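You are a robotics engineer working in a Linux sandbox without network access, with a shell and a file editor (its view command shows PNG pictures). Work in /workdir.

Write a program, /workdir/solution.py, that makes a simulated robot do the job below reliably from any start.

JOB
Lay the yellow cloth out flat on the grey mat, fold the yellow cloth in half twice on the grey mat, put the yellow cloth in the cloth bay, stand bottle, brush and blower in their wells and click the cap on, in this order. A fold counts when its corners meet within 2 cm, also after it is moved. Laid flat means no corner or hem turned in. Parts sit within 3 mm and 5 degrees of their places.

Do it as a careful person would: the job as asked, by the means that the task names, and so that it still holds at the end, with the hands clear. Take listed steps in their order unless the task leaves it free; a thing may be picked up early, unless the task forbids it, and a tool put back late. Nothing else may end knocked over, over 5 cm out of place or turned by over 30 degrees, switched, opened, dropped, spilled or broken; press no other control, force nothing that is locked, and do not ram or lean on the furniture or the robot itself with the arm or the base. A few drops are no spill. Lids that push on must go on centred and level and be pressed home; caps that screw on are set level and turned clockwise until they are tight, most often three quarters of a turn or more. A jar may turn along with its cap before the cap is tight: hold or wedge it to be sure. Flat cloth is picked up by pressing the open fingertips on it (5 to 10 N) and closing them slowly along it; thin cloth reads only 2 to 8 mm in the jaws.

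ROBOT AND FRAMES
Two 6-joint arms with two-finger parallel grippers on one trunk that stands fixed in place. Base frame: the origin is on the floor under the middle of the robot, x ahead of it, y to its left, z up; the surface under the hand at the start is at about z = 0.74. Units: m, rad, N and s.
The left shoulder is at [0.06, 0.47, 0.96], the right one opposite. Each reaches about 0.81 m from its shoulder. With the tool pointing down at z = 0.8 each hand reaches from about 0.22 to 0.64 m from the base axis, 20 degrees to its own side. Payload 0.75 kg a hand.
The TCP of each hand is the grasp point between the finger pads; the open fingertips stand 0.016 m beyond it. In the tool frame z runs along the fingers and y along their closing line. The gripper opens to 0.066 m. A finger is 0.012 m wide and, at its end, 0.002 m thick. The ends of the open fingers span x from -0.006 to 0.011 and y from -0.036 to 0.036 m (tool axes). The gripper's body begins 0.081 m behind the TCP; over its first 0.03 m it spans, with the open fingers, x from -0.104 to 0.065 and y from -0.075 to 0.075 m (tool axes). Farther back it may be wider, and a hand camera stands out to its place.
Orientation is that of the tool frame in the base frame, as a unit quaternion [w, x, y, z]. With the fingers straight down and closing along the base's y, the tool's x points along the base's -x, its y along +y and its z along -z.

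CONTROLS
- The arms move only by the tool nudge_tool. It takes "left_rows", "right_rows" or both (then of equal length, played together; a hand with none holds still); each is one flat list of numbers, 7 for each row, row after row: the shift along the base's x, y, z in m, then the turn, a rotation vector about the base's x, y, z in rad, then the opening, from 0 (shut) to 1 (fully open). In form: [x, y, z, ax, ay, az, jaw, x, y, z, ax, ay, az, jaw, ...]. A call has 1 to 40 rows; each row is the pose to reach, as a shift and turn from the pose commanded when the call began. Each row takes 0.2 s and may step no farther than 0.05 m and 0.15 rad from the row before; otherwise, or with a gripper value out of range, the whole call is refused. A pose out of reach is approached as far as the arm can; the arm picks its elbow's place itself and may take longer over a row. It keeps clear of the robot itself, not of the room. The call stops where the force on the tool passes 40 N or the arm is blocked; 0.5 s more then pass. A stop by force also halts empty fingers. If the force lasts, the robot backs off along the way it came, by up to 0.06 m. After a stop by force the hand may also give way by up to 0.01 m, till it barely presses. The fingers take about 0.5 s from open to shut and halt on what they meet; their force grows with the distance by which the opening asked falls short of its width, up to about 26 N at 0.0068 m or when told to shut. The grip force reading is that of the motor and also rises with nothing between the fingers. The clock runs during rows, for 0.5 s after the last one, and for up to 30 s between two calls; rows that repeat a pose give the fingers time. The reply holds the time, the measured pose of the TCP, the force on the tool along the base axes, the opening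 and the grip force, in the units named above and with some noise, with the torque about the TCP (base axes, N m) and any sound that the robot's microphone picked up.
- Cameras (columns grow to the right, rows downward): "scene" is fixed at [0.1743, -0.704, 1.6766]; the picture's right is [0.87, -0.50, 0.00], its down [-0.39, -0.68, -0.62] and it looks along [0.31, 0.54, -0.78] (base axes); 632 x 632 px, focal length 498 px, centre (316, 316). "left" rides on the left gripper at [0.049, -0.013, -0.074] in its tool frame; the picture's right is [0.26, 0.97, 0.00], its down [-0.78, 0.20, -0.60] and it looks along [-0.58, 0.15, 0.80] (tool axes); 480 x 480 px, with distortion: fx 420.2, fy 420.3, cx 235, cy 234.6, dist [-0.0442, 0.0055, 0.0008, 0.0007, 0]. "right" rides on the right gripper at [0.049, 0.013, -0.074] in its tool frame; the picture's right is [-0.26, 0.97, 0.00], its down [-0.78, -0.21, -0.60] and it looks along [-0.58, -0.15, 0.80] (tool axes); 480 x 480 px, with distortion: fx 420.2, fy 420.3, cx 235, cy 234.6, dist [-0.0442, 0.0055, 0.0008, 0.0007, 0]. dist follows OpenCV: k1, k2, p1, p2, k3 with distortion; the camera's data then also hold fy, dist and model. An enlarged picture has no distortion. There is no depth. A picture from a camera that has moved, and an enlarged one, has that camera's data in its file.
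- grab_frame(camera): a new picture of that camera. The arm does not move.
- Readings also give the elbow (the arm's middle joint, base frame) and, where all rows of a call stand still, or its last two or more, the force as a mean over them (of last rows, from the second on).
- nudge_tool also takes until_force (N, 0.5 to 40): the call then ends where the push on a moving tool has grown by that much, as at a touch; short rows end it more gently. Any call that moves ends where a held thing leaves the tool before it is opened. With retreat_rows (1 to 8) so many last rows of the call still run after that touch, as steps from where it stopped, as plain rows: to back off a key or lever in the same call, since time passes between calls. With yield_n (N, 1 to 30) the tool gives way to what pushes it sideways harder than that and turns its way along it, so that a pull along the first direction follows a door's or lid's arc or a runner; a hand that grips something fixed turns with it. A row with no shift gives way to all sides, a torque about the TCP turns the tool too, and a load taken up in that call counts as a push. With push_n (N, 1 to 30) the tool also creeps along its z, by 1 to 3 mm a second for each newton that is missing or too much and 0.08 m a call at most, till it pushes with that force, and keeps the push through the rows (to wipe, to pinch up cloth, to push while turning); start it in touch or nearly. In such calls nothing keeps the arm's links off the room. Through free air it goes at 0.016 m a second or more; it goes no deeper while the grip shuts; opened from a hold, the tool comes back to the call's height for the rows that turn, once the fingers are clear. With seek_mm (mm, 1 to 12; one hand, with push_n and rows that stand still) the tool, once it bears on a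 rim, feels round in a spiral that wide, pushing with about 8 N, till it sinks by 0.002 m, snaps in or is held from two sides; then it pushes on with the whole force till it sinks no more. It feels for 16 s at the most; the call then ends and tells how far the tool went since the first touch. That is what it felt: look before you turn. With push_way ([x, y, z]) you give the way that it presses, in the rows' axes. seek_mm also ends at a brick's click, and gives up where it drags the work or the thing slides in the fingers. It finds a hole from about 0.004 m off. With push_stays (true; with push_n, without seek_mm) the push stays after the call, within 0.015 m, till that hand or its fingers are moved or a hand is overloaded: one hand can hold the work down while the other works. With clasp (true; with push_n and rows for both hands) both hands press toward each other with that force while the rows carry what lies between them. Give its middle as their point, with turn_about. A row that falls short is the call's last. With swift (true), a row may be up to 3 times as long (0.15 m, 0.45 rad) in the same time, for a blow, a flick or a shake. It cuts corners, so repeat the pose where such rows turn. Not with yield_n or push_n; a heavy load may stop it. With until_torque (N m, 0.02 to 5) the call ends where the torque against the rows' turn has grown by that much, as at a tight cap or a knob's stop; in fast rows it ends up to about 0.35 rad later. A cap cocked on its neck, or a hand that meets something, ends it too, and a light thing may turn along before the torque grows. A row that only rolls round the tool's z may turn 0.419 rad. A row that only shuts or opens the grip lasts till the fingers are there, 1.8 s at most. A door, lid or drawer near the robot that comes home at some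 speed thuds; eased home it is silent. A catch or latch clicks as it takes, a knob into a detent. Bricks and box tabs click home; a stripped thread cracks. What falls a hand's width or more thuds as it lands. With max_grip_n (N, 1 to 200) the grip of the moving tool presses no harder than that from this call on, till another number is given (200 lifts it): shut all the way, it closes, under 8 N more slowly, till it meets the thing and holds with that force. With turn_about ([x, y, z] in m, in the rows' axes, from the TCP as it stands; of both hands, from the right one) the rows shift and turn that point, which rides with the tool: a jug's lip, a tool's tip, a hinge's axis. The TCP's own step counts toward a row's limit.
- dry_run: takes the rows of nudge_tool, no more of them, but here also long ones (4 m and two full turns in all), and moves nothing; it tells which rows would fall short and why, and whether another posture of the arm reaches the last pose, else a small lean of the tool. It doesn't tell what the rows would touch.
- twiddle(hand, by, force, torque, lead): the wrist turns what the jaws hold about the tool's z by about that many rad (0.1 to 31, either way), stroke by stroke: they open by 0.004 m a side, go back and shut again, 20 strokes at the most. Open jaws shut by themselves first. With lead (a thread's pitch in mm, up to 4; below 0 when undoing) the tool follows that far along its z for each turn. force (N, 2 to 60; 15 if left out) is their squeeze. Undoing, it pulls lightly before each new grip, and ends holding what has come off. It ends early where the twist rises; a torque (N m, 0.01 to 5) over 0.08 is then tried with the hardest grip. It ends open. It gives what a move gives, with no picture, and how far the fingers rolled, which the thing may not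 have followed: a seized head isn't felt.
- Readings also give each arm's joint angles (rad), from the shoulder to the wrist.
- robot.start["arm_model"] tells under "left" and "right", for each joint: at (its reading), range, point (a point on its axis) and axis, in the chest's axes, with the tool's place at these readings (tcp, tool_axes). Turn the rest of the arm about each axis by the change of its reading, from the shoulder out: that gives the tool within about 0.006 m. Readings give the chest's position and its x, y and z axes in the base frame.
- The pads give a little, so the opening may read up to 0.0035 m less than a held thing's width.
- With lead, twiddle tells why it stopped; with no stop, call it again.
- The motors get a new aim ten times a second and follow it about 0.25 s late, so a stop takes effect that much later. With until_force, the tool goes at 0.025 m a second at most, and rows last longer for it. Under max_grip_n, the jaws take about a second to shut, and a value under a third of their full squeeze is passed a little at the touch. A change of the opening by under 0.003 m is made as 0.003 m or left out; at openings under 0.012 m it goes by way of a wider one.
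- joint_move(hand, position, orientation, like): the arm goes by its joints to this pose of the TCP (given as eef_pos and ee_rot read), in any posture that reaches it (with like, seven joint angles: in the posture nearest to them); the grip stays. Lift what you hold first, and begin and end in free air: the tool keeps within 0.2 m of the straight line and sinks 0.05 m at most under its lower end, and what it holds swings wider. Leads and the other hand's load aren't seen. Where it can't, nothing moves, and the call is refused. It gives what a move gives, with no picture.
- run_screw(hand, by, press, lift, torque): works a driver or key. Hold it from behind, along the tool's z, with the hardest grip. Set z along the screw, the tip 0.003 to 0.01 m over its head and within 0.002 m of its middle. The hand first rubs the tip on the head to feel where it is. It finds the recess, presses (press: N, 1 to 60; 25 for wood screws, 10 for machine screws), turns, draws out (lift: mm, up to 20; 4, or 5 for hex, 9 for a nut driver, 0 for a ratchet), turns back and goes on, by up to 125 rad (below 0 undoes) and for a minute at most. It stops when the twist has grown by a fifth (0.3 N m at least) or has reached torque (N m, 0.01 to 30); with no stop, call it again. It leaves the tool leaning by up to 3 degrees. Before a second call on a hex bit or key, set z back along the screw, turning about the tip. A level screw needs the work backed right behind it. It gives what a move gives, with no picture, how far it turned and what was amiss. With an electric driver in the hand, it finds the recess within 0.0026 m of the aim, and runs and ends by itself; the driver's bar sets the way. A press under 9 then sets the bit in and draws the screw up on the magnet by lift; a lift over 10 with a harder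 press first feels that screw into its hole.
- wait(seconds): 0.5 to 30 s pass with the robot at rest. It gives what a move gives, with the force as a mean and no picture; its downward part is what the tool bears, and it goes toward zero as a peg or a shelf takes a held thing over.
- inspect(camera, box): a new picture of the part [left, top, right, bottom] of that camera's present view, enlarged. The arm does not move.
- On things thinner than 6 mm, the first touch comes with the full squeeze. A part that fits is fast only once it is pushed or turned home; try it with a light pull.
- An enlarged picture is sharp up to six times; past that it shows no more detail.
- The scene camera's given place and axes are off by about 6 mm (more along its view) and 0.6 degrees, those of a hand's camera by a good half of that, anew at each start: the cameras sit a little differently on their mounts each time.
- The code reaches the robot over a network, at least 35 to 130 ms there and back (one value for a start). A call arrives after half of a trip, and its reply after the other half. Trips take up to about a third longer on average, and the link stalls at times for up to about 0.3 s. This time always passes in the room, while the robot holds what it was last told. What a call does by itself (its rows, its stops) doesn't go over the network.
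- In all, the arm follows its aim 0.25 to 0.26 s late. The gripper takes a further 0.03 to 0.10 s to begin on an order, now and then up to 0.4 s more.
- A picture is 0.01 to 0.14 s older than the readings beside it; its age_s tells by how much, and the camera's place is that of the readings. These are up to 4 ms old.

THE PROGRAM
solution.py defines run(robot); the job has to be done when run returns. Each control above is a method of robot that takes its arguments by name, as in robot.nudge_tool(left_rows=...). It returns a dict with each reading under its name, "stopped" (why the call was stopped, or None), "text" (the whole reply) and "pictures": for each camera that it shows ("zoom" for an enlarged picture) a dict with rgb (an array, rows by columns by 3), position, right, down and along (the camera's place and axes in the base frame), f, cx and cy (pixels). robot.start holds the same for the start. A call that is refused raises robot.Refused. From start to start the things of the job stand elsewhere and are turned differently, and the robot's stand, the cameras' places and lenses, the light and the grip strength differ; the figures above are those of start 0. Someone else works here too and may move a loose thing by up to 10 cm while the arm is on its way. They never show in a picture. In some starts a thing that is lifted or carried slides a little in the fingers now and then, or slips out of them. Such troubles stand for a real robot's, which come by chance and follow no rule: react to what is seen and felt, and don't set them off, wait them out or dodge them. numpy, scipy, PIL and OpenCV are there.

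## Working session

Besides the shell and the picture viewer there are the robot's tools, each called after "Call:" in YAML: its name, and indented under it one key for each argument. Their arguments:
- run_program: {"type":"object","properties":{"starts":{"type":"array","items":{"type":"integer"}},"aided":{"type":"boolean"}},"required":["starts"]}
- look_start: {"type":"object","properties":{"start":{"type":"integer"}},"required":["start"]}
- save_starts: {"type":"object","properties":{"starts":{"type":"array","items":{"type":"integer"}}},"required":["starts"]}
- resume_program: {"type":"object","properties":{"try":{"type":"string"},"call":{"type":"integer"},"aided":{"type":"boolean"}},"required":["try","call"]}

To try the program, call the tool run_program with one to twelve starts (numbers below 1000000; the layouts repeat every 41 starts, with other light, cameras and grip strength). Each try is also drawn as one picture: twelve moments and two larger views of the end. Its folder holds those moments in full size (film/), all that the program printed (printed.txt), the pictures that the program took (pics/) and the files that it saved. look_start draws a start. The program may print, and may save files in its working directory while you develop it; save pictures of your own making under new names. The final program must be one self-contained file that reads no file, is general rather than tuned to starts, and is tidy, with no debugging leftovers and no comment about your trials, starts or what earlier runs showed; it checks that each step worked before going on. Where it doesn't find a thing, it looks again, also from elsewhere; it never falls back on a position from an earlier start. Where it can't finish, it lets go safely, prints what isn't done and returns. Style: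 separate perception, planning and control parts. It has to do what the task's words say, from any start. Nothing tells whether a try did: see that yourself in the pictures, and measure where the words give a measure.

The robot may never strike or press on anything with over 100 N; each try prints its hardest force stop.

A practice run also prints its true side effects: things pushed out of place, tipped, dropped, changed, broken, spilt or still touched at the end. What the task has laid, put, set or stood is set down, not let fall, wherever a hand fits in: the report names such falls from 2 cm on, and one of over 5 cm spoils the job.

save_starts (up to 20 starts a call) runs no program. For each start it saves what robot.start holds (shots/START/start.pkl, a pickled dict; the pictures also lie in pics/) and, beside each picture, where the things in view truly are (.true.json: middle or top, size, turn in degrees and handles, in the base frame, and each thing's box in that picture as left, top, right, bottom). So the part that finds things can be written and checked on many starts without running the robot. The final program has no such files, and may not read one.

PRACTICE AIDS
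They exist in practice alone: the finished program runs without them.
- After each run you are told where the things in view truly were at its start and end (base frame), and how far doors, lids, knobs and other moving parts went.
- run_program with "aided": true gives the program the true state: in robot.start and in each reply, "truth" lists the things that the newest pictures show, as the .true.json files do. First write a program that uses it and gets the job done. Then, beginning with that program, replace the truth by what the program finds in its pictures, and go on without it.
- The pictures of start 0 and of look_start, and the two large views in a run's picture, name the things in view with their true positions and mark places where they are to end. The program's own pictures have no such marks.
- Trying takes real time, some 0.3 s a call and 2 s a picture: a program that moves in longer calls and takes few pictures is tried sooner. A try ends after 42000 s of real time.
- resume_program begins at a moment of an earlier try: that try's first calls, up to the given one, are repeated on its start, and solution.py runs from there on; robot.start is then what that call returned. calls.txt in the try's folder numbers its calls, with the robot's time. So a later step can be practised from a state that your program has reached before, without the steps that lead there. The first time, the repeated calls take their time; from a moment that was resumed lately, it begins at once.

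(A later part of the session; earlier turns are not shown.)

```bash
cd /workdir; cat src/l_plan_cloth.py; cat dev/jobs.py
```

```text
# ======================================================================================================
# Planning: holding and laying the cloth
# ======================================================================================================
LEANS = np.array([LEVEL] + [size * heading(k * np.pi / 6) for size in np.arange(0.08, 1.15, 0.08) for k in range(12)])


class Hold:
    """Where the fingertips are, the bearing that the hand faces, and the level vector that its fingers lean to."""

    def __init__(self, tip, facing, lean=LEVEL):
        self.tip, self.facing, self.lean = np.asarray(tip, float), facing, lean
        turn = rot_exp(np.cross(lean, UP)) @ tool_turn(facing)
        self.pose = Pose(self.tip - turn @ TIP, turn)

    @staticmethod
    def of(hand, pose):
        level = at_height(pose.r[:, 2], 0)
        lean = unit(level) * np.arctan2(norm(level), -pose.r[2, 2])
        home = bearing(pose.p - SHOULDER[hand])
        facing = bearing(-rot_exp(np.cross(UP, lean)) @ pose.r[:, 0])
        return Hold(pose(TIP), home + wrap(facing - home), lean)

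    def at(self, tip, lean=None):
        return Hold(tip, self.facing, self.lean if lean is None else lean)

    def towards(self, other, t):
        return Hold(*(a + t * (b - a) for a, b in zip((self.tip, self.facing, self.lean), (other.tip, other.facing, other.lean))))


def plan_pinch(room, hand, point, facing, slop=0.0, turn=0.0, joints=None, both_ways=True):
    """A hold with both fingertips level at the point, and its cost; None if there is none.

    The hand faces `facing` or its opposite within `slop`, and must be able to turn by `turn` afterwards."""
    home, options = bearing(point - SHOULDER[hand]), []
    for flip in (0, np.pi) if both_ways else (0,):
        for off in 0.15 * np.arange(-int(slop / 0.15), int(slop / 0.15) + 1):
            roll = wrap(facing + flip + off - home)
            twist = 0.12 * (abs(roll) + abs(roll + turn)) + 2 * max(0, abs(roll) - 2.2, abs(roll + turn) - 2.2)
            options += [(2 * abs(off) + abs(tilt) + twist, home + roll, tilt) for tilt in np.arange(-0.6, 0.85, 0.1)]
    for cost, facing, tilt in sorted(options):
        hold = Hold(point, facing, tilt * heading(facing))
        if all(room.admits(hand, pose, 0.045, 0.008, joints) is not None for pose in (hold.pose, hover_over(hold))):
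            return hold, cost
    return None


def hover_over(hold):
    return hold.pose.shifted(-0.05 * hold.pose.r[:, 2])


def plan_tip_pinch(room, hand, tip, turn=0.0, joints=None):
    """Pinch a tip from its two sides: a ridge that runs out to a corner does not curl it."""
    return plan_pinch(room, hand, tip.point - tip.depth * tip.out, bearing(tip.out), 0.95, turn, joints)


def plan_fold_pinches(room, points, turn, flips=(0, np.pi)):
    """Holds at two points that close across the line between them, leaned apart as far as the arms need."""
    inward = {hand: SIDE[hand] * unit(points["left"] - points["right"]) for hand in HANDS}
    options = {hand: [] for hand in HANDS}
    for hand, point in points.items():
        home = bearing(point - SHOULDER[hand])
        for roll in (wrap(bearing(inward[hand]) + flip - home) for flip in flips):
            twist = 0.12 * (abs(roll) + abs(roll + turn)) + 2 * max(0, abs(roll) - 2.4, abs(roll + turn) - 2.2)
            for lean in np.arange(-0.2, 0.95, 0.1):
                hold = Hold(point, home + roll, lean * inward[hand])
                ends = [room.admits(hand, pose, 0.04, 0.008) for pose in (hold.pose, hover_over(hold))]
                if all(q is not None for q in ends):
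                    options[hand].append((twist + (2 if hand == "left" else 1) * (abs(lean) + lean ** 2), hold, ends[0]))
    for left, right in sorted(product(*options.values()), key=lambda pair: pair[0][0] + pair[1][0]):
        if room.arms_apart({"left": left[2], "right": right[2]}) >= ARM_GAP + 0.015:
            return {"left": left[1], "right": right[1]}
    raise Failed("the cloth is out of reach")


def clear_hold(room, hand, hold, last=LEVEL, joints=None):
    """The hold, leaned no more than reach and clearance need; with the added lean and the joint readings."""
    for extra in LEANS[np.argsort(norm(LEANS) + 0.5 * norm(LEANS - last))]:
        leaned = hold.at(hold.tip, hold.lean + extra)
        q = room.admits(hand, leaned.pose, 0.022, 0.008, joints)
        if q is not None:
            return leaned, extra, q
    raise Failed(f"the {hand} hand cannot hold the cloth there")


def blend(first, last, t):
    """Holds on the way between two stages; two hands swing round their middle."""
    holds = {hand: first[hand].towards(hold, t) for hand, hold in last.items()}
    if len(holds) == 1:
        return holds
    a, b, now = (at_height(stage["left"].tip - stage["right"].tip, 0) for stage in (first, last, holds))
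    line = heading(bearing(a) + t * wrap(bearing(b) - bearing(a))) * ((1 - t) * norm(a) + t * norm(b))
    return {hand: hold.at(hold.tip - SIDE[hand] * (line - now) / 2) for hand, hold in holds.items()}


def plan_carry(room, joints, stages):
    """Poses that take the hands from their joint readings through stages of holds."""
    last = {hand: Hold.of(hand, room.calibration.arm[hand].tool(joints[hand])) for hand in stages[0]}
    poses, extras = {hand: [] for hand in last}, {hand: LEVEL for hand in last}
    for stage in stages:
        steps = 1 + int(max(max(norm(hold.tip - last[hand].tip) / 0.04, abs(hold.facing - last[hand].facing) / 0.25)
                            for hand, hold in stage.items()))
        for t in np.arange(1, steps + 1) / steps:
            holds = blend(last, stage, t)
            middle = np.mean([hold.tip for hold in holds.values()], 0)
            for apart in np.arange(0, 0.9, 0.12):
                found = {hand: clear_hold(room, hand, hold.at(hold.tip, hold.lean + apart * unit(at_height(middle - hold.tip, 0))),
                                          extras[hand], joints if len(holds) == 1 else None) for hand, hold in holds.items()}
                if len(holds) == 1 or room.arms_apart({hand: found[hand][2] for hand in HANDS}) >= ARM_GAP:
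                    break
            for hand, (hold, extras[hand], _) in found.items():
                poses[hand].append(hold.pose)
        last = stage
    return poses


def lay_stages(ends, way, length, travel, trail, fullness=1.6):
    """Stages that lay cloth, hanging `length` below the fingertips, along `way` and keep it taut meanwhile.

    Towards the end the fingers lean back at the cloth by `trail`."""
    angles = np.linspace(0, np.pi / 2, 9)
    curve = [(0.0, 1 + 0.03 / length)] + [(0.06 + 0.94 * np.sin(a) ** (2 / fullness), abs(np.cos(a)) ** (2 / fullness)) for a in angles]
    return [{hand: end.at(end.tip - travel * (1 - along) * way + high * length * UP, end.lean - trail * max(0, 1 - high) * way)
             for hand, end in ends.items()} for along, high in curve]


def can_hold(room, holds):
    try:
        return all(clear_hold(room, hand, hold) for hand, hold in holds.items())
    except Failed:
        return False


def edge_turn(tips):
    """The turn that brings the edge between the hands' tips across the robot."""
    return wrap(np.pi / 2 - bearing(tips["left"].point - tips["right"].point))


def freshness(tip, worn, turned=False):
    """Corners that were just held are pleated, or folded if the cloth was turned over, and better left to hang."""
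    return 1.0 if all(norm(tip.point - point) > 0.06 for point in worn) else 0.3 if turned else 0.75 if tip.square else 0.45


def edge_candidates(outline, worn, turned):
    """Pairs of tips, each with how likely they end one edge of the cloth and are good to hold."""
    pairs = []
    for a, b in permutations(outline.tips, 2):
        edge, span = outline.between(a, b), norm(b.point - a.point)
        if (0.23 if outline.area < 0.45 * CLOTH_SIDE ** 2 else 0.17) < span < 0.345 and len(edge) * outline.CELL < 1.5 * span:
            bulge = np.abs((edge - a.point) @ np.cross(unit(b.point - a.point), UP)).max()
            ends = np.prod([tip.score * (1 + 0.3 * tip.square) * freshness(tip, worn, turned) for tip in (a, b)])
            pairs.append((ends * np.clip((span - 0.05) / 0.24, 0, 1) * np.exp(-(bulge / 0.055) ** 2), a, b))
    return [pair for pair in pairs if pair[0] > 0.07]


def first_corner(room, outline, worn):
    """The hand and the tip to draw a heap out by. Of an untouched heap, the tip that sticks out most at its near side."""
    options = []
    for tip, hand in product(outline.tips, HANDS):
        plan = plan_tip_pinch(room, hand, tip)
        if plan and worn:
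            options.append((tip.score * freshness(tip, worn) * np.exp(-0.3 * plan[1]) * (1.3 if hand == "right" else 1), hand, tip))
        elif plan:
            sticks_out = (tip.point - outline.centre) @ heading(2.8)
            options.append((np.sqrt(tip.score) * np.exp(sticks_out / 0.04) * (1.3 if hand == "left" else 1), hand, tip))
    if not options:
        raise Failed("no corner of the cloth is in reach")
    return max(options, key=lambda option: option[0])[1:]


def second_corner(room, outline, held, joints, hung):
    """The tip for the left hand, while the right holds cloth that trails from it; or None.

    The end of the near hem is preferred. Once the cloth has hung, its farthest point is a corner for certain."""
    held, options = at_height(held, TABLE), []
    farthest = outline.tip_near(outline.points[norm(outline.points - held).argmax()])
    for tip in outline.tips + [farthest] if hung else [outline.tip_towards(heading(2.65))]:
        apart = norm(tip.point - held)
        plan = apart > 0.13 and plan_tip_pinch(room, "left", tip, 0.0, joints)
        if plan:
            worth = np.sqrt(tip.score) * np.exp(-(max(0, apart - 0.27) / 0.06) ** 2) * np.interp((tip.point - held)[0], [0.04, 0.12], [1, 0.35])
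            options.append(((max(worth, 0.55) if tip is farthest or not hung else worth) * np.exp(-0.3 * plan[1]), tip))
    return max((option for option in options if option[0] > 0.03), key=lambda option: option[0], default=(0, None))[1]


def apex_candidates(outline, ends):
    """With two opposite corners lying at `ends`: each of them with the point that lies farthest off their line."""
    offsets = (outline.points - ends[0]) @ np.cross(unit(ends[1] - ends[0]), UP)
    ends = [outline.tip_near(end) for end in ends]
    apexes = [outline.tip_near(outline.points[k]) for k in (offsets.argmin(), offsets.argmax()) if abs(offsets[k]) > 0.06]
    return [(abs(offsets[apex.index]) * (0.5 + apex.score) * (0.5 + end.score), apex, end)
            for apex in apexes for end in ends if 0.15 < norm(apex.point - end.point) < 0.345]


def leads_ahead(left, right, centre):
    """Whether the edge between two points is the cloth's far one, once it is turned across the robot."""
    return np.cross(left - right, centre - right)[2] > 0


def choose_pair(room, candidates, centre):
    """The best of the pairs of tips that the hands can take, by hand; or None. A near edge gives the longer lays."""
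    best = (0.0, None)
    for quality, a, b in sorted(candidates, key=lambda pair: -pair[0]):
        for tips in ({"left": a, "right": b}, {"left": b, "right": a}):
            turn = edge_turn(tips)
            worth = quality * (0.62 if leads_ahead(tips["left"].point, tips["right"].point, centre) else 1)
            if abs(turn) < 2.0 and worth > best[0]:
                plans = [plan_tip_pinch(room, hand, tip, turn) for hand, tip in tips.items()]
                if None not in plans and room.arms_apart({hand: room.calibration.arm[hand].joints(plan[0].pose)
                                                          for hand, plan in zip(tips, plans)}) > ARM_GAP:
                    value = worth * np.exp(-0.12 * (abs(turn) + plans[0][1] + plans[1][1]))
                    best = max(best, (value, tips), key=lambda option: option[0])
    return best[1]


def side_candidates(outline, square, worn, turned):
    """The ends of each side of a cloth that lies about square, with how good they are to hold."""
    tips = [outline.tip_near(outline.points[norm(outline.points - corner).argmin()]) for corner in square.corners]
    worth = [np.exp(-norm(tip.point - corner) / 0.035) * freshness(tip, worn, turned) for tip, corner in zip(tips, square.corners)]
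    return [(worth[k - 1] * worth[k], tips[k - 1], tips[k]) for k in range(4)]


def plan_stroke(room, hand, start, end, leaning=LEVEL):
    """Holds for the shut fingertips at both ends of a stroke, leaned about as asked; or None."""
    home = bearing(start - SHOULDER[hand])
    facing = home + wrap(bearing(end - start) + np.pi / 2 - home, np.pi)
    for lean in leaning + LEANS[norm(LEANS + leaning) < 0.9]:
        first, last = Hold(start, facing, lean), Hold(end, facing, lean)
        if all(room.admits(hand, pose, 0.0, 0.005) is not None for hold in (last, first) for pose in (hold.pose, hover_over(hold))):
            return first, last
    return None


def plan_pin(room, hand, points, leaning):
    """A hold for the shut fingertips to keep the cloth down with, at the first of the points in reach; or None."""
    strokes = (plan_stroke(room, hand, point, point + 1e-4 * LEFTWARD, leaning) for point in points)
    return next((stroke[0] for stroke in strokes if stroke), None)


def stroke_start(outline, square, corner):
    """Where a fingertip has a firm hold on the cloth beside a corner."""
    return outline.points[norm(outline.points - square.corners[corner]).argmin()] - 0.028 * square.outward(16 * corner)


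def plan_drag(room, outline, square, middle):
    """Strokes beside the two leading corners that draw the cloth ahead or back, until it lies squared up at `middle`."""
    mat, way, strokes = room.calibration.mat, np.sign((middle - square.pose.p)[0]), {}
    for hand, corner in zip(HANDS, (2, 1) if way > 0 else (3, 0)):
        start = stroke_start(outline, square, corner)
        end = middle + mat.r @ ([way * CLOTH_SIDE / 2, -SIDE[hand] * (CLOTH_SIDE / 2 + 0.001), 0] + square.pose.r.T @ (start - square.corners[corner]))
        options = (plan_stroke(room, hand, start - inset * AHEAD, end - inset * AHEAD) for inset in way * np.arange(0, 0.06, 0.006))
        strokes[hand] = next((stroke for stroke in options if stroke), None)
    if None in strokes.values():
        raise Failed("the cloth's corners are out of reach")
    return strokes


def plan_unskew(room, outline, square, skew):
    """Strokes that draw two opposite corners apart, so far as to take this much skew out of the cloth."""
    length, strokes = CLOTH_SIDE * abs(skew) / np.sqrt(8), {}
    for hand, corner in zip(HANDS, (3, 1) if skew > 0 else (2, 0)):
        start, out = stroke_start(outline, square, corner), square.outward(16 * corner)
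        options = (plan_stroke(room, hand, start - inset * AHEAD, start + length * out - inset * AHEAD) for inset in np.arange(0, 0.08, 0.008))
        strokes[hand] = next((stroke for stroke in options if stroke), None)
    if None in strokes.values():
        raise Failed("the cloth's corners are out of reach")
    return strokes


class Clamp:
    """A hand that comes from the side, for a grip on the cloth's two faces.

    The fingers lean by `lean` to the bearing `azimuth`; with `roll` at a quarter turn, one is over the other."""

    def __init__(self, tip, azimuth, lean, roll):
        self.tip, self.azimuth, self.lean, self.roll = tip, azimuth, lean, roll
        self.pose = Hold(tip, azimuth + roll, lean * heading(azimuth)).pose

    @staticmethod
    def of(hand, pose):
        hold = Hold.of(hand, pose)
        return Clamp(hold.tip, bearing(hold.lean), norm(hold.lean), wrap(hold.facing - bearing(hold.lean)))


class Scoop:
    """The way of a clamp's lower fingertip in under an edge, near the end of a strip that runs along `way`."""

    def __init__(self, edge, inward, way, opening, depth, lean=0.8, slant=0.15):
        self.edge, self.inward, self.way, self.opening, self.depth = edge, inward, way, opening, depth
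        self.lean, self.slant, self.along = lean, slant, np.cos(slant) * inward - np.sin(slant) * way

    def pose(self, depth, height):
        """With the lower fingertip so far inside the edge, and so high over the table."""
        upper = np.cos(self.lean) * self.along + np.sin(self.lean) * UP
        tip = at_height(self.edge + depth * self.inward, TABLE + height) + (self.opening / 2 + 0.002) * upper
        return Clamp(tip, bearing(self.along), self.lean, np.sign(np.cross(self.inward, self.way)[2]) * np.pi / 2).pose

    @property
    def hover(self):
        return self.pose(-0.025, 0.035)


def plan_scoop(room, hand, *place):
    """The scoop with the first lean and slant that the arm can make."""
    for slant, lean in product((0.15, 0.0, 0.3, -0.15, -0.3), (0.8, 0.7)):
        scoop = Scoop(*place, lean, slant)
        if all(room.admits(hand, pose, scoop.opening, 0.0) is not None
               for pose in (scoop.pose(-0.016, 0.003), scoop.pose(scoop.depth, 0.003), scoop.hover)):
            return scoop
    raise Failed("the cloth's edge is out of reach")


def plan_lean_over(room, hand, tip, scoop):
    """The pose of a clamp like that of a scoop, with its fingertips at a point; leaned as far as the arm can."""
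    for lean, slant in product((0.8, 0.7, 0.6), (0.0, 0.15, -0.15, 0.3, -0.3)):
        pose = Clamp(tip, bearing(np.cos(slant) * scoop.inward - np.sin(slant) * scoop.way), lean,
                     np.sign(np.cross(scoop.inward, scoop.way)[2]) * np.pi / 2).pose
        if room.admits(hand, pose, 0.004, 0.0) is not None:
            return pose
    raise Failed("the cloth's edge is out of reach")


def flip_poses(first, last, count=16):
    """Poses on a high arc from one clamp to another, rolling over on the way."""
    poses = []
    for t in np.arange(1, count + 1) / count:
        cosine, sine = np.cos(np.pi * t), abs(np.sin(np.pi * t))
        along, high = 0.5 - 0.5 * np.sign(cosine) * abs(cosine) ** 1.54, sine ** 1.54
        rolled = 0.5 + 0.5 * np.sign(2 * t - 1) * abs(2 * t - 1) ** 1.3
        poses.append(Clamp(first.tip + along * (last.tip - first.tip) + (0.5 * high * norm(last.tip - first.tip) + 0.006 * sine) * UP,
                           first.azimuth + along * wrap(last.azimuth - first.azimuth),
                           first.lean + t * (last.lean - first.lean) + 0.3 * high, first.roll + rolled * (last.roll - first.roll)).pose)
    return poses


def plan_flip(room, hand, q, tip, scoop):
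    """Poses that take a clamp from the joint readings q to `tip` and turn it over, as fully as the arm can; or None."""
    arm = room.calibration.arm[hand]
    first = Clamp.of(hand, arm.tool(q))
    options = product(np.arange(-0.1, 0.75, 0.1), (0.75, 0.85, 0.95, 1.05), np.arange(0, 0.75, 0.1))
    for slant, lean, short in sorted(options, key=lambda how: abs(how[0] - scoop.slant) + 0.5 * abs(how[1] - 0.85) + 0.8 * how[2]):
        last = Clamp(tip, bearing(np.cos(slant) * scoop.inward + np.sin(slant) * scoop.way), lean,
                     first.roll + np.sign(first.roll) * (np.pi - short))
        end = arm.joints(last.pose)
        if end is None or abs(end[5]) > 2.85 or arm.joints(last.pose.shifted(0.015 * unit(at_height(tip - SHOULDER[hand], 0)))) is None:
            continue
        if room.clearance(hand, end, 0.02) > 0.003:
            poses = flip_poses(first, last)
            path = straight_path(arm, q, poses)
            if path is not None and min(room.clearance(hand, step, 0.003) for step in path[::2]) > 0:
                return poses
    return None


def plan_edge_pinch(room, hand, edge, inward, opening):
    """A hold with one fingertip on the table before a thick edge, and the other on top of the cloth."""
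    home = bearing(edge - SHOULDER[hand])
    facing = home + wrap(bearing(inward) + np.pi / 2 - home, np.pi)
    for tilt in sorted(np.arange(-0.5, 0.7, 0.1), key=abs):
        hold = Hold(edge + (opening / 2 - 0.008) * inward + 0.003 * UP, facing, (0.02 + 0.006 / opening) * inward + tilt * heading(facing))
        if all(room.admits(hand, pose, opening, 0.005) is not None for pose in (hold.pose.shifted(0.03 * inward), hover_over(hold), hold.pose)):
            return hold
    raise Failed("the cloth's edge is out of reach")


def room_ahead(room, ys, gap):
    """How far ahead cloth may come at these places across the robot, with a gap to the leaflet."""
    normal, foot = room.leaflet.r[:, 0], room.leaflet.p
    return min(foot[0] - (gap + (y - foot[1]) * normal[1]) / normal[0] for y in ys)


def cloth_place(room, way):
    """The farthest (way 1) or nearest (-1) place for the flat cloth's middle: on the mat, and where both hands reach."""
    mat = room.calibration.mat
    y = mat.p[1] + np.clip(0.3 * (-0.055 - mat.p[1]), -0.022, 0.022)
    reached = SHOULDER["left"][0] + np.sqrt(0.69 ** 2 - (SHOULDER["left"][1] - y - CLOTH_SIDE / 2 + 0.02) ** 2) + 0.03
    far = min(mat.p[0] + 0.03, max(mat.p[0] - 0.022, reached - CLOTH_SIDE / 2),
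              room_ahead(room, y + CLOTH_SIDE / 2 * np.array([1, -1]), 0.018) - CLOTH_SIDE / 2)
    return np.array([max(far, mat.p[0] - 0.029) if way > 0 else mat.p[0] - 0.034, y, TABLE])


def lay_places(room, way):
    """Where the middle between the hands may end a lay along `way`, with the length of their way there; the best first."""
    mat = room.calibration.mat
    if way[0] < 0:
        y, x = cloth_place(room, -1)[1], max(mat.p[0] - 0.185, 0.258)
        return [(np.array([x, y, 0]), min(0.34, room_ahead(room, (y - 0.15, y + 0.15), 0.01) - x))]
    y = np.clip(-0.04, mat.p[1] - 0.03, mat.p[1] + 0.045)
    return [(np.array([x, y, 0]), x - 0.262) for x in min(0.605, room_ahead(room, (y - 0.15, y + 0.15), 0.04)) - np.arange(0, 0.08, 0.015)]


def draw_goal(room, square, way, length):
    """Where to draw the cloth to; for a draw of this length back towards the robot it may leave the mat."""
    goal = cloth_place(room, way)
    if way < 0:
        goal[0] = max(min(goal[0], square.pose.p[0] - length), goal[0] - 0.028, 0.392)
    return goal


def strip_place(room):
    """Where the middle of the first fold is to lie, for the strip to be on the mat and both its ends in reach."""
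    mat = room.calibration.mat
    y = min(-0.125, mat.p[1] + 0.048)
    x = min(0.44, room_ahead(room, (y, y + CLOTH_SIDE / 2), 0.035) - CLOTH_SIDE / 2)
    return np.array([max(x, mat.p[0] - 0.04, 0.405), y, TABLE])


def stow_stages(room, hold):
    """Stages that draw the folded cloth, closed corner first, over the case's wall and turn it square in the bay.

    Its closed edges meet the wall at a slant and ride up on it, and its open edges trail."""
    case = room.case
    start, passed = case.inv()(hold.tip), (max(room.leaflet.p[1] - LEAFLET_HALF, case.p[1] + BAY_HALF), hold.tip[1] + 0.1)
    far = np.clip(room_ahead(room, passed, 0.125) - case.p[0], 0.02, 0.055)
    way = [(0.45 * start[0] + 0.55 * far, 0.7 * start[1] + 0.042, -0.015, 1.3, 0.8), (far, 0.37 * start[1] + 0.088, -0.005, 1.7, 0.8),
           (far, 0.14, 0.012, 1.6, 0.75), (0.5 * far + 0.025, 0.06, 0.012, 1.5, 0.7), (0.014, 0.005, 0.008, 1.0, 0.6), (-0.046, -0.044, -0.012, 0.8, 0.4)]
    yaw, roll = bearing(case.r[:, 0]), hold.facing - bearing(hold.lean)
    return [{"right": Hold(case([x, y, CASE_TOP + z]), yaw + azimuth + roll, lean * heading(yaw + azimuth))} for x, y, z, azimuth, lean in way]
class TimeUp(BaseException): pass
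def setup():
    global w
    robot.rig=rig; watch_parts(d)
    w=d.work=ClothWork(rig); watch_cloth(d)
    w.beyond=-.007; w.wider=-.014; w.high=.014; w.taut=.002; w.low=.035; w.skim=.001; w.pat=False; w.lax=True; w.v={}
    def after(q,r,a): d.p('   true corners',[tuple(r3(np.array(corner_truth(q,p)))) for p in (0,16,32,48)])
    d.wrap(Square,'faults',after)
    def ears(w,r,q):
        d.events.append(dict(kind='ears',n=d.n,rim=q.rim,lack=q.lack,C=d.cloth()[0],angles=w.angles))
        d.p('   ears',r,[' '.join('%s%s'%(c[0],'-' if a is None else round(np.degrees(a))) for p,c,a in w.angles if p==k) for k in (0,16,32,48)])
    d.wrap(ClothWork,'turned_in',ears)
    d.wrap(Outline,'overlap',lambda o,r,e:d.p('overlap %.2f'%r,o.found and o.known.sum()))
    def spread0(w,*a): d.stage='spread'; d.t_spread=d.clock
    d.wrap(ClothWork,'spread',lambda w,o,*a:d.P('FLAT after %d'%(d.clock-d.t_spread),d.cloth()[1],*true_shape(d.cloth()[0]),d.n),spread0)
    def f1(w,o): d.stage='f1'; d.C0=d.cloth()[0]
    def f1b(w,r,o): K=d.cloth()[0]; o=np.argsort(K[:,0]); d.far,d.near=[p[np.argsort(d.C0[p,0])] for p in (o[2:],o[:2])]
    d.wrap(ClothWork,'fold_first',f1b,f1)
    def f2(w,o): d.stage='f2'; d.sh=sh=Sheet(o); d.K0=d.cloth()[0]; d.R=np.array([sh.ahead,sh.across,UP]).T
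    d.wrap(ClothWork,'fold_second',lambda w,r,o:d.P('f2',{a:r3(b) if not isinstance(b,bool) else b for a,b in w.v.items()}),f2)
    def show(what):
        K=d.cloth()[0]; m=K[d.far].mean(0)*[1,1,0]+[0,0,TABLE]; d.p(what,'far',r3((K[d.far]-m)@d.R),'near',r3((K[d.near]-m)@d.R),'near-tip',r3((K[d.near]-rig.tip('left'))@d.R),[rig.opening[h] for h in HANDS])
    def late(w,r,*a):
        rig.look('right'); show('late'); d.p('far end moved',r3((at_height((d.cloth()[0]-d.K0)[d.far].mean(0),0)+w.v['back']*d.sh.ahead)@d.R),'seen',r3(r@d.R))
    d.wrap(ClothWork,'creep',late)
    def down(w,*a): rig.look('left'); show('down')
    d.wrap(ClothWork,'let_out',lambda w,r,*a:(rig.look('left'),show('out')),down)
    def clamped(w,r,strip):
        rig.look('left'); K=d.cloth()[0]; d.p('clamped: near-seen',r3((K[d.near]-r[1])@d.R),'moved',r3((K-d.K0)[d.near]@d.R),'near-tip',r3((K[d.near]-rig.tip('left'))@d.R),rig.opening['left'])
    d.wrap(ClothWork,'clamp_corner',clamped)
    def check(job,o,deep,what):
        sh=Sheet(o); K=d.cloth()[0]; R=np.array([sh.ahead,sh.across,UP]).T; info=('sheet',r3(sh.sides),r3(sh.ragged),'excess',r3(sh.excess(deep,STRIP_WIDTH)),d.n)
        d.events.append(dict(kind='fold',stage=job.stage,n=d.n,points=o.points,known=o.known,C=K,far=d.far,near=d.near))
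        if job.stage==1: d.P('F1 far/near',*[r3((K[p[1]]-K[p[0]])@R) for p in (d.far,d.near)],*info)
        else:
            d.P('F2 max',max(misses(K)),'near-far',r3((K[d.near].mean(0)-K[d.far].mean(0))@R),*info); d.zoom(o.centre,.13)
            for v in w.views: rig.magnify(v,sh.corners[2])
    d.wrap(Job,'check_fold',None,check)
    strict=Job.check_fold
    def lax(job,o,deep,what):
        try: strict(job,o,deep,what)
        except Failed as e:
            d.P('REJECTED',what)
            if not w.lax or Sheet(o).excess(deep,STRIP_WIDTH)>.05: raise
            job.stage=1 if 'first' in what else 2
    Job.check_fold=lax
    def st(w,o): d.stage='st'; d.K0=d.cloth()[0]
    d.wrap(ClothWork,'stow',None,st)
    d.wrap(ClothWork,'clamp_square',lambda w,r,sq:(rig.look('right'),d.p('clamped square',rig.opening['right'],'moved',r3((d.cloth()[0]-d.K0)[np.r_[d.far,d.near]]))))
    def bay(w,o,hands=HANDS,distance=.46,z=0):
        if z>BAY_FLOOR:
            K=d.cloth()[0]; P=rig.room.case.inv()(o.points[o.known])[:,:2]; d.P('BAY max',max(misses(K)),r3(rig.room.case.inv()(K).mean(0)),'outline',r3(P.min(0)),r3(P.max(0)),'excess',r3(Sheet(o).excess(.155,.153)),d.n)
    d.wrap(ClothWork,'outline',bay)
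    d.wrap(ClothWork,'put_down',None,lambda w:d.p('FAILED',d.stage,sys.exc_info()[1],sys.exc_info()[2] and [x.name for x in traceback.extract_tb(sys.exc_info()[2])[1:] if 'devrun' not in x.filename][-4:]))
    def seat(pw,n): d.stage='parts'
    d.wrap(PartWork,'seat',None,seat)
def corner_truth(q,place):
    C=d.cloth()[0]; c=C[norm(C-q.rim[place]).argmin()]; return c[2]-TABLE,norm((c-q.rim[place])[:2])
def begin(limit):
    global pw,job
    def watch(rig,*a,**k):
        if d.clock>limit: raise TimeUp
    d.wrap(Rig,'send',None,watch)
    dev_start(d,rig,False); setup(); job=Job(robot); job.rig=rig
    job.parts=pw=PartWork(rig,d.views); job.cloth=w
def full():
    try:
        try:
            os.environ.get('MOCK') or pw.clear_the_way(); d.p('cleared')
            job.pack_cloth()
            rig.sight({'right':rig.room.case([.13,0,.78])},.3); d.zoom(rig.room.case([0,0,.75]),.14)
            for n in PROFILES: pw.seat(n)
            d.P('DONE',job.doubts)
        except Failed as e: d.P('STOPPED',e)
        job.stand_clear()
    except TimeUp: d.P('TIME UP',d.stage)
def resume(run):
    """from the twice folded cloth of an earlier try"""
    global o,sq,case,R
    dev_resume(d,rig,run); setup(); D=load_dev(run); e=[e for e in D['events'] if e['kind']=='fold' and e['stage']==2][0]
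    d.far,d.near=e['far'],e['near']; o=Outline.__new__(Outline); o.points,o.known,o.centre=e['points'],e['known'],e['points'].mean(0); sq=Sheet(o)
    rig.room.pushed_case=case=rig.room.case; d.stage='stow'; d.K0=d.cloth()[0]
def stack(what,zoom=None,cams=()):
    if zoom is not None: d.zoom(zoom,.17)
    for c in cams: rig.look(c)
    K=rig.room.case.inv()(d.cloth()[0])[np.r_[d.far,d.near]]-[0,0,TABLE]; d.P(what,max(misses(K)),r3(K),'tip',r3(rig.room.case.inv()(rig.tip('right'))-[0,0,TABLE]),rig.opening['right'],d.cloth()[1])
def result():
    o=w.outline(['right'],.3,BAY_FLOOR+.004); stack('END',case([0,0,TABLE]))
```

```bash
cd /workdir; grep -n "^def \|^class \|^    def " src/b_kin.py src/c_calib.py src/d_cloth.py src/e_parts.py src/k_plan.py src/l_plan_parts.py src/o_parts.py | sed 's/src\///' | cut -c1-150
```

```text
b_kin.py:13:def unit(v):
b_kin.py:18:def norm(v):
b_kin.py:22:def at_height(xy, z):
b_kin.py:27:def bearing(v):
b_kin.py:31:def heading(angle):
b_kin.py:35:def wrap(angle, period=2 * np.pi):
b_kin.py:39:def box_distance(points, box, top):
b_kin.py:46:def rot_y(a):
b_kin.py:51:def rot_z(a):
b_kin.py:56:def rot_exp(v):
b_kin.py:60:def rot_log(r):
b_kin.py:64:class Pose:
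b_kin.py:67:    def __init__(self, p, r):
b_kin.py:70:    def __matmul__(self, other):
b_kin.py:73:    def __call__(self, points):
b_kin.py:76:    def inv(self):
b_kin.py:79:    def shifted(self, by):
b_kin.py:82:    def towards(self, other, t):
b_kin.py:85:    def gap(self, other):
b_kin.py:91:def camera_mount(hand):
b_kin.py:101:def tool_turn(facing, tilt=0.0, roll=0.0):
b_kin.py:106:def arm_frames(hand, q):
b_kin.py:121:def forward(hand, q):
b_kin.py:125:def inverse(hand, pose, like=None):
b_kin.py:141:def within_limits(q):
b_kin.py:145:def servo_lead(hand, q):
b_kin.py:160:class ArmModel:
b_kin.py:164:    def __init__(self, hand, errors):
b_kin.py:171:    def tool(self, q):
b_kin.py:174:    def true_tool(self, q, read):
b_kin.py:177:    def joints(self, pose, like=None):
c_calib.py:11:def sample(image, pixels, outside=9.0):
c_calib.py:22:def fill(image, polygon, value):
c_calib.py:26:class View:
c_calib.py:29:    def __init__(self, camera, picture, joints, opening):
c_calib.py:39:    def colours(self, blur=0.7):
c_calib.py:43:    def project(self, points, pose=None):
c_calib.py:53:    def rays(self, pixels):
c_calib.py:59:    def on_plane(self, pixels, z):
c_calib.py:63:    def shows(self, points, margin=0):
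c_calib.py:68:    def edge_normals(self, points, tangents, pose=None):
c_calib.py:73:    def sharpen(self, pixels, normals):
c_calib.py:83:def rectangle(box, z):
c_calib.py:88:def circle(x, y, radius, z, n=24):
c_calib.py:93:def outline_points(polygon, step):
c_calib.py:103:def fixture_faces(name, eye):
c_calib.py:122:def fixture_edges(view, pose, fixtures, gap):
c_calib.py:149:def step_match(seen, expected):
c_calib.py:153:def find_steps(colours, pixels, normals, expected, reach):
c_calib.py:168:def aim_roughly(view, pose, fixtures, reach, rolls):
c_calib.py:186:def nudged(pose, by):
c_calib.py:190:def numeric_jacobian(function, size, step=1e-5):
c_calib.py:195:class Calibration:
c_calib.py:202:    def __init__(self, mat, case):
c_calib.py:210:    def adopt(self, errors):
c_calib.py:216:    def frames(self, errors):
c_calib.py:220:    def camera_pose(self, view):
c_calib.py:226:    def pose_jacobian(self, view, pose):
c_calib.py:241:    def edge_residuals(self, view, pose, places, edges):
c_calib.py:251:    def register(self, view):
c_calib.py:287:    def add(self, view):
c_calib.py:296:    def add_fingers(self, view):
c_calib.py:329:    def solve(self):
c_calib.py:348:    def doubt(self, hand, point):
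c_calib.py:361:def robot_mask(view, arms):
c_calib.py:395:def robot_balls(arm, q):
c_calib.py:404:def table_colour(colours):
c_calib.py:415:def find_fixtures(views, arms):
d_cloth.py:4:def ground_grid(corner, shape, cell, z):
d_cloth.py:8:def top_view(view, ground, arms):
d_cloth.py:15:def is_yellow(colours):
d_cloth.py:20:def side_offset(view, corner, way, outward):
d_cloth.py:28:def find_leaflet(views, calibration):
d_cloth.py:54:class Tip:
d_cloth.py:57:    def __init__(self, index, point, out, angles):
d_cloth.py:67:class Outline:
d_cloth.py:71:    def __init__(self, views, calibration, z=TABLE + 0.002, detail=None):
d_cloth.py:100:    def inner_angles(self, reach):
d_cloth.py:105:    def tip_at(self, index):
d_cloth.py:109:    def find_tips(self):
d_cloth.py:116:    def tip_near(self, point):
d_cloth.py:121:    def tip_towards(self, way):
d_cloth.py:124:    def gaps(self):
d_cloth.py:130:    def offset(self, point, outward, reach=0.02):
d_cloth.py:136:    def corner(self, guess, a, b):
d_cloth.py:141:    def bluntness(self, corner):
d_cloth.py:146:    def overlap(self, earlier):
d_cloth.py:152:    def between(self, a, b):
d_cloth.py:157:class Sheet:
d_cloth.py:160:    def __init__(self, outline):
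d_cloth.py:182:    def excess(self, deep, wide):
d_cloth.py:187:class Square:
d_cloth.py:192:    def __init__(self, outline, trusted=np.zeros(3)):
d_cloth.py:214:    def faults(self, allowed):
d_cloth.py:220:    def outward(self, place):
e_parts.py:22:def support_height(case, point, radius):
e_parts.py:29:class Part:
e_parts.py:32:    def __init__(self, name, pose):
e_parts.py:41:    def resting(name, case, point, yaw=None):
e_parts.py:50:    def reversed(self):
e_parts.py:53:    def distance(self, points):
e_parts.py:58:    def hull(self):
e_parts.py:63:    def rings(self, count=24):
e_parts.py:66:    def draw(self, view, corner, shape, scale=1.0):
e_parts.py:75:    def edges(self, view):
e_parts.py:99:def mat_grey(views, calibration):
e_parts.py:109:def light_excess(colours):
e_parts.py:118:class Sight:
e_parts.py:121:    def __init__(self, view, calibration, others=()):
e_parts.py:135:    def hide(self, part):
e_parts.py:140:    def blobs(self, colour):
e_parts.py:146:    def match(self, part, colours=None):
e_parts.py:172:def match(sights, part):
e_parts.py:177:def climb(sights, part, moves):
e_parts.py:191:def fit_edges(sights, part, play, pivot=0.0):
e_parts.py:195:    def placed(by):
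e_parts.py:227:def locate_part(name, sights, room, expected=None):
e_parts.py:253:def follow_part(sights, part):
e_parts.py:262:def held_part(sight, part, tool, lifted):
e_parts.py:276:def follow_case(sight, case, reach=0.004):
e_parts.py:282:    def placed(by):
e_parts.py:301:def locate_case(sight, case):
e_parts.py:321:def is_bare(sights, points):
e_parts.py:330:def end_darkness(sights, cap):
e_parts.py:346:def right_way_round(sights, cap, case):
k_plan.py:10:def finger_points(opening):
k_plan.py:19:class Room:
k_plan.py:22:    def __init__(self, calibration):
k_plan.py:29:    def case(self):
k_plan.py:32:    def on_table(self, point):
k_plan.py:38:    def distance(self, points, skip=()):
k_plan.py:50:    def clearance(self, hand, q, opening=JAW_SPAN, skip=(), load=None):
k_plan.py:62:    def arms_apart(self, joints):
k_plan.py:66:    def admits(self, hand, pose, opening, margin=0.01, joints=None, **options):
k_plan.py:78:def straight_path(arm, q, poses, counts=None):
k_plan.py:92:def steps_between(a, b):
k_plan.py:97:def joint_path(q, goal):
k_plan.py:101:def stretch_paths(paths):
k_plan.py:107:def resample(path, places):
k_plan.py:111:def free_paths(room, hand, q, goal, opening, load=None):
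k_plan.py:134:def looking_pose(hand, target, turn, distance):
k_plan.py:141:def plan_view(room, hand, target, distance, joints=None, swing=0.0, tilt=-0.3, roll=0.0, load=None):
k_plan.py:154:def resting_joints(room, hand):
l_plan_parts.py:13:class Grip:
l_plan_parts.py:16:    def __init__(self, part, side, pitch, flip=1):
l_plan_parts.py:27:    def backed(self, pose):
l_plan_parts.py:30:    def on(self, part):
l_plan_parts.py:34:    def cost(self, room, pose, joints):
l_plan_parts.py:45:def grips_on(part, attitude, pitch):
l_plan_parts.py:56:def aligned(tool, held, place):
l_plan_parts.py:64:def plan_move(room, joints, part, places, pitch=0.0):
l_plan_parts.py:83:def in_the_way(room, part):
l_plan_parts.py:91:def parking_places(room, part, sights, yaws=(None,)):
l_plan_parts.py:108:def seat_of(room, name):
o_parts.py:4:class PartWork:
o_parts.py:11:    def __init__(self, rig, views):
o_parts.py:25:    def sights(self, views, name):
o_parts.py:28:    def look_at(self, name, target, distance, **how):
o_parts.py:31:    def search(self, name):
o_parts.py:44:    def examine(self, name):
o_parts.py:61:    def go_over(self, pose, **options):
o_parts.py:64:    def holds(self, part):
o_parts.py:68:    def pick(self, grip):
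o_parts.py:96:    def look_in_hand(self, part, lifted=True):
o_parts.py:107:    def let_go(self, grip):
o_parts.py:114:    def move(self, part, places):
o_parts.py:134:    def lower(self, place, pose):
o_parts.py:143:    def sink(self, name, pose):
o_parts.py:161:    def set_aside(self, grip):
o_parts.py:179:    def park(self, part):
o_parts.py:186:    def clear_the_way(self):
o_parts.py:198:    def press_cap(self, turn, push):
o_parts.py:215:    def click_cap(self):
o_parts.py:227:    def sits(self, name, within=0.004):
o_parts.py:240:    def find_case(self):
o_parts.py:253:    def seat(self, name):
```

```bash
cd /workdir; sed -n 245,305p src/n_cloth.py; cat dev/t_fix.py; cat dev/devrun.py
```

```text
        if square is not None:
            candidates = side_candidates(outline, square, self.worn, self.turned)
        elif self.opposite:
            candidates = apex_candidates(outline, self.worn)
        elif not self.worn or Sheet(outline).excess(CLOTH_SIDE, STRIP_WIDTH) < 0.03:
            candidates = []  # an untouched heap, or doubled cloth that would stay so between two hands
        else:
            candidates = edge_candidates(outline, self.worn, self.turned)
        tips, self.opposite = choose_pair(self.room, candidates, outline.centre), False
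        if tips is None:
            self.turned = False
            outline = self.take_from_heap(outline)
        else:
            self.pinch_tips(tips, edge_turn(tips))
        out = AHEAD if leads_ahead(self.rig.tip("left"), self.rig.tip("right"), outline.centre) else -AHEAD
        middle = cloth_place(self.room, -1)
        span = 0.305 - sum(0.014 if tip.square else 0.022 for tip in (tips or {}).values())
        if square is None or tips is None or self.span() < span - 0.02:
            span = self.stretch(np.array([middle[0], -0.02, 0]), out) - 0.008
            if span > 0.33:
                self.carry([self.corner_holds(np.array([middle[0], -0.02, 0]) + 0.04 * out, out, span, 0.012)])
                self.worn, self.opposite = [self.rig.tip(hand) - 0.015 * SIDE[hand] * LEFTWARD for hand in HANDS], True
                self.turned = False
                self.release(0.6)
                return
        self.turned = not self.turned
        way = -out if self.turned else out
        self.v = dict(flip=self.turned, away=way[0] > 0, span=span, **{hand[0]: tips is not None and tips[hand].square for hand in HANDS})
        for end, travel in lay_places(self.room, way):
            ends = self.corner_holds(end, out, span - 0.006, 0.016 if self.turned else 0.006)
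            if can_hold(self.room, ends):
                break
        self.lay(ends, way, 0.275 if self.turned else 0.285, travel, 0.3 * (way[0] < 0), 1.25, 0.15)
        self.worn = [end.tip + 0.01 * unit(way - SIDE[hand] * LEFTWARD) for hand, end in ends.items()]
        self.release(0.5)
        self.middle = at_height(end - 0.14 * way, TABLE)

    def stroke(self, strokes):
        """Press the shut fingertips down and slide them along."""
        rig = self.rig
        firsts, shut = {hand: first for hand, (first, _) in strokes.items()}, {hand: 0.0 for hand in strokes}
        self.approach(firsts, shut)
        self.touch(firsts, shut, 5.0)
        for _ in range(3):
            rig.glide({hand: [last.at(at_height(last.tip, rig.tip(hand)[2])).pose] for hand, (_, last) in strokes.items()},
                      0.05, push_n=5.0, push_way=[0, 0, -1])
            if all(norm((rig.tip(hand) - last.tip)[:2]) < 0.002 for hand, (_, last) in strokes.items()):
                break
        rig.glide({hand: [rig.tool(hand).shifted(0.015 * UP), hover_over(last)] for hand, (_, last) in strokes.items()}, 0.1)

    def draw(self, outline, square, middle):
        """Draw the cloth over the mat. That pulls out its pleats, and unrolls what is turned under at its trailing end."""
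        self.stroke(plan_drag(self.room, outline, square, middle))
        self.worn, self.middle = [point + middle - square.pose.p for point in self.worn], middle

    def unskew(self, outline, square, skew):
        self.stroke(plan_unskew(self.room, outline, square, skew))

    def on_mat(self, points):
        return np.abs(self.calibration.mat.inv()(points)[:, :2]).max() < MAT_HALF + 0.003

import sys; sys.path.insert(0,'/workdir/dev')
from lib import *
src=open('/workdir/src/c_calib.py').read(); src=src[src.index('def find_fixtures'):].replace("        if best[0] < 0.1:\n            return None\n","        SC.append(round(float(best[0]),2))\n").replace("        if table is None:\n","        TB.append(None if table is None else table.round(2).tolist())\n        if table is None:\n")
exec(src); arms={h:ArmModel(h,np.zeros(18)) for h in HANDS}
S=[int(x) for x in sys.argv[1:]] or SHOTS+[108]+list(range(500,519)); out=[]
for i in S:
    V,T=shot(i); SC=[]; TB=[]; P=find_fixtures(list(V.values()),arms); b=np.array(T['cloth bay']['top'][:2]) if 'cloth bay' in T else np.array([np.nan]*2)
    e=[round(1000*norm(P[0][:2]-b-[.012,.35])),round(np.degrees(P[0][2])),round(1000*norm(P[1][:2]-b)),round(np.degrees(P[1][2]))]
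    out.append((min(SC),i,SC,e,TB))
for o in sorted(out)[:9]: print(*o[1:])
print(np.max([np.abs(o[3]) for o in out],0),np.percentile([o[2] for o in out],[0,10,50],axis=0))
"""logging harness around src"""
import sys,time,traceback; sys.path.insert(0,'/workdir/dev')
from exp import *
import lib
class Log:
    def __init__(s,robot):
        s.robot=robot; s.truth={}; s.L=[]; s.t0=time.time(); s.f=open('log.txt','w'); s.g=open('trace.txt','w'); s.clock=0; s.n=0; s.stage='start'; s.rig=None; s.events=[]
        s.note(robot.start)
        for n in ('nudge_tool','wait','grab_frame','inspect'):
            def wrapf(f):
                def g(**k):
                    r=f(**k); s.n+=1; s.note(r); s.trace(k,r); return r
                return g
            setattr(robot,n,wrapf(getattr(robot,n)))
        look=Rig.look
        def look2(rig,cam,box=None):
            v=look(rig,cam,box); s.L.append(dict(v=v,stage=s.stage,n=s.n,clock=s.clock,truth=dict(s.truth))); return v
        Rig.look=look2
    def note(s,r):
        s.clock=r.get('clock',s.clock)
        for t in r.get('truth') or []: s.truth[t['name']]=t
        if r.get('stopped'): s.p('STOP',r['stopped'])
        for k in r:
            if 'sound' in k or 'hear' in k: s.p('SOUND',k,r[k])
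        if any(x in r.get('text','') for x in ('click','thud','sound','heard')): s.p('TEXT',[l for l in r['text'].split('\n') if any(x in l for x in ('click','thud','sound','heard'))],[k for k in r if not k.startswith(('left','right'))])
    def trace(s,k,r):
        if 'left_wrist_force' in r: print(s.n,'%.1f'%s.clock,{a:(len(b)//7 if a.endswith('rows') else b) for a,b in k.items()},*[(h[0],r3(r[h+'_eef_pos']),[round(x) for x in r[h+'_wrist_force']],r[h+'_opening']) for h in HANDS],r.get('stopped') or '',file=s.g,flush=True)
    def p(s,*a): print('[%d %.0f]'%(s.n,s.clock),' '.join(map(str,a)).replace('np.float64','').replace('np.True_','True').replace('np.False_','False'),file=s.f,flush=True)
    def P(s,*a): s.p(*a); print('[%.0f]'%s.clock,*a)
    def mine(s,p): return s.rig.calibration.case(np.array(p)-np.r_[s.bay,0])
    def cloth(s):
        t=s.truth['yellow cloth']; return s.mine(t['own_corners']),t['lies_open']
    def wrap(s,cls,name,after=None,before=None):
        f=getattr(cls,name)
        def g(self,*a,**k):
            if before: before(self,*a,**k)
            try: r=f(self,*a,**k)
            except Exception as e: s.p(name,'raised',repr(e)); raise
            if after: after(self,r,*a,**k)
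            return r
        setattr(cls,name,g)
    def zoom(s,c,r=.3):
        v=s.scene; px=v.project(c); h=min(r*v.focal[0]/norm(c-v.pose.p),315); px=np.clip(px,h,631-h)
        return s.rig.look('scene',[px[0]-h,px[1]-h,px[0]+h,px[1]+h])
    def save(s):
        out=[]
        for e in s.L:
            d=e['v'].__dict__.copy(); d['pose']=(d['pose'].p,d['pose'].r); d['read']=(d['read'].p,d['read'].r); d['rgb']=cv2.imencode('.png',d['rgb'])[1].tobytes()
            out.append({**{k:v for k,v in e.items() if k!='v'},'view':d})
        if s.rig is None: return
        cal=s.rig.calibration; lf=s.rig.room.leaflet
        pickle.dump(dict(L=out,cal=(cal.rough,cal.errors,cal.covariance),bay=getattr(s,'bay',None),events=s.events,leaflet=(lf.p,lf.r)),open('dev.pkl','wb'))
        print('real',round(time.time()-s.t0))
def load_dev(run):
    D=pickle.load(open(f'/workdir/runs/{run}/dev.pkl','rb'))
    cal=Calibration(D['cal'][0][:3],D['cal'][0][3:]); cal.adopt(D['cal'][1]); cal.covariance=D['cal'][2]; D['cal']=cal
    for e in D['L']:
        v=View.__new__(View); v.__dict__.update(e['view']); v.pose=Pose(*v.pose); v.read=Pose(*v.read); v.rgb=cv2.imdecode(np.frombuffer(v.rgb,np.uint8),1); e['v']=v
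    D['mine']=lambda p: cal.case(np.array(p)-np.r_[D['bay'],0])
    return D
def dev_start(d,rig,parts=True):
    d.rig=rig; d.bay=np.array(d.truth['cloth bay']['top'][:2]); d.views=views=survey(rig); cal=rig.calibration
    d.scene=[v for v in views if v.camera=='scene'][0]; lf=rig.room.leaflet
    d.p('doubt',[round(cal.doubt(h,cal.mat([0,.1*-SIDE[h],.78]))*1000,1) for h in HANDS],len(views),len(cal.sightings),'leaflet',r3(cal.mat.inv()(lf.p)),round(np.degrees(bearing(lf.r[:,0]))))
    if parts: true_parts(d)
def true_shape(C):
    """side lengths, skew in degrees, heights"""
    K=C[np.argsort([bearing(c-C.mean(0)) for c in C])]; D=norm((K[:2]-K[2:])[:,:2])
    return 'sides',r3(norm((K-np.roll(K,-1,0))[:,:2])),'skew %.1f'%np.degrees((D[0]-D[1])/CLOTH_SIDE/2**.5),'z',r3(K[:,2]-TABLE),'at',r3(C.mean(0)[:2])
def watch_cloth(d):
    def state(): C,o=d.cloth(); return r3(C),o
    def held(w): 
        C=d.cloth()[0]; return {h[0]:(int(norm(C-w.rig.tip(h)).argmin()),r3(norm(C-w.rig.tip(h)).min()),r3(w.rig.tip(h)),w.rig.opening[h]) for h in w.held}
    d.held=held
    def after_outline(w,o,*a,**k):
        C,op=d.cloth(); d.events.append(dict(kind='outline',stage=d.stage,n=d.n,points=o.points,known=o.known,centre=o.centre,area=o.area,C=C,open=op,tips=[(t.index,t.point,t.out,t.angles) for t in o.tips]))
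        if d.stage=='spread' and o.area>.7*CLOTH_SIDE**2: d.p('outline area %.2f'%(o.area/CLOTH_SIDE**2),'open',op,*true_shape(C))
        else: d.p('outline area %.2f'%(o.area/CLOTH_SIDE**2),state(),[(round(t.score,2),int(norm(C-t.point).argmin()),r3(norm((C-t.point)[:,:2]).min())) for t in o.tips if t.score>.2])
        if d.stage!='spread':
            sh=Sheet(o); d.p('   sheet',r3(sh.sides),'ragged',r3(sh.ragged),'blunt',r3(sh.blunt))
    d.wrap(ClothWork,'outline',after_outline)
    d.wrap(Square,'faults',lambda q,r,a:d.p('   square support %.2f skew %.1f'%(q.support,np.degrees(q.skew)),'corners',r3(q.lack[::16]),'faults',{int(k):r3(q.lack[k]) for k in r}))
    d.wrap(ClothWork,'pinch',lambda w,r,*a,**k:d.p('pinched',held(w),state()),lambda w,holds,jaws,*a,**k:d.p('pinch',{h[0]:(r3(x.tip),round(x.facing,2),round(norm(x.lean),2),jaws[h]) for h,x in holds.items()}))
    d.wrap(ClothWork,'carry',lambda w,r,*a,**k:d.p('carried',held(w),state()))
    d.wrap(ClothWork,'stretch',lambda w,r,*a,**k:d.p('stretched',r3(r),held(w)))
    d.wrap(ClothWork,'release',lambda w,r,*a,**k:d.p('released',state()))
    def laid(w,r,*a,**k): d.p('ACT spread_once',{a:round(float(b),3) for a,b in getattr(w,'v',{}).items() if np.ndim(b)==0}); w.v={}
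    d.wrap(ClothWork,'spread_once',laid)
    d.wrap(ClothWork,'draw',lambda w,r,o,q,m:d.p('ACT draw',r3((m-q.pose.p)[:2])))
    d.wrap(ClothWork,'unskew',lambda w,r,o,q,s:d.p('ACT unskew %.1f'%np.degrees(s)))
    d.wrap(ClothWork,'stroke',None,lambda w,S:d.p('stroke',{h[0]:(r3(a.tip[:2]),r3(b.tip[:2]),round(norm(a.lean),2)) for h,(a,b) in S.items()}))
    d.wrap(ClothWork,'pinch_edge',lambda w,r,*a,**k:d.p('pinched',held(w),state()),lambda w,*a:d.p('pinch edge',state()))
    d.wrap(ClothWork,'scoop',lambda w,r,h,s,k:(d.p('scooped',h,r3(w.rig.tip(h)),w.rig.opening[h],state()),w.rig.look(h)))
    def hang(rig,r,*a,**k):
        if d.work.held: d.p('hang',held(d.work),state()); d.zoom(np.mean([rig.tip(h) for h in d.work.held],0)-.1*UP,.27)
    d.wrap(Rig,'wait',hang)
def misses(C):
    D=norm(C[:,None]-C[None]); return r3(D[np.triu_indices(4,1)])

def dev_resume(d,rig,run):
    """take the calibration of an earlier try"""
    d.rig=rig
    if isinstance(run,int): cal=load_cal(run); d.bay=cal.bay; pic=pickle.load(open(f'/workdir/dev/cal_{run}.pkl','rb'))[4]; lf=None
    else: D=load_dev(run); cal=D['cal']; d.bay=D['bay']; lf=Pose(*D['leaflet'])
    rig.calibration=cal; rig.room=Room(cal)
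    for h in HANDS:
        if d.robot.start[h+'_grasp_force']>5: rig.jaw[h]=0.
    if lf is not None: rig.room.leaflet,rig.room.leaflet_half=lf,LEAFLET_HALF+.02
    d.scene=rig.look('scene'); true_parts(d)
    if not isinstance(run,int): cal.grey=mat_grey([e['v'] for e in D['L'] if e['stage']=='start'][:12],cal)
def watch_parts(d):
    def true(n):
        t=d.truth.get(FULL[n]); 
        return (d.mine(t['centre']),round(t['tilt'],1)) if t else (np.zeros(3),None)
    def err(part): c,tilt=true(part.name); return 'err',(np.round((part.middle-c)*1e4)/10).tolist(),'tilt',tilt,'seen',round(np.degrees(np.arccos(np.clip(part.axis[2],-1,1))),1)
    d.perr=err
    def case_err(w):
        t=d.truth['cloth bay']; c=d.mine(t['top']); return r3((w.room.case.p-c)[:2]),r3((c-w.calibration.case.p)[:2])
    d.wrap(PartWork,'examine',lambda w,r,n:d.p('examined',n,r3(w.calibration.case.inv()(r.middle)[:2]),*err(r)))
    d.wrap(PartWork,'search',lambda w,r,n:d.P('searched',n,*err(r)))
    d.wrap(PartWork,'pick',lambda w,r,g:d.p('picked',g.part.name,'pitch',g.pitch,'opening',w.rig.opening['right'],w.rig.reply['right_grasp_force'],'held',r3(w.held.p)))
    d.wrap(PartWork,'look_in_hand',lambda w,r,p,lifted=True:d.p('in hand' if lifted else 'gripped','case',case_err(w),(np.round(w.held.p*1e4)/10).tolist(),*err(Part(p.name,w.rig.tool('right')@w.held))))
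    d.wrap(PartWork,'let_go',lambda w,r,g:d.p('let go',g.part.name,r3(w.calibration.case.inv()(w.room.parts[g.part.name].pose.p))))
    d.wrap(PartWork,'sits',lambda w,r,n,*a:d.P('sits',n,r,'true',(np.round((true(n)[0]-seat_of(w.room,n).middle)*1e4)/10).tolist(),true(n)[1]))
    d.wrap(PartWork,'find_case',lambda w,r:d.p('case',case_err(w)))
    d.wrap(PartWork,'press_cap'); d.wrap(PartWork,'sink'); d.wrap(PartWork,'set_aside')
```

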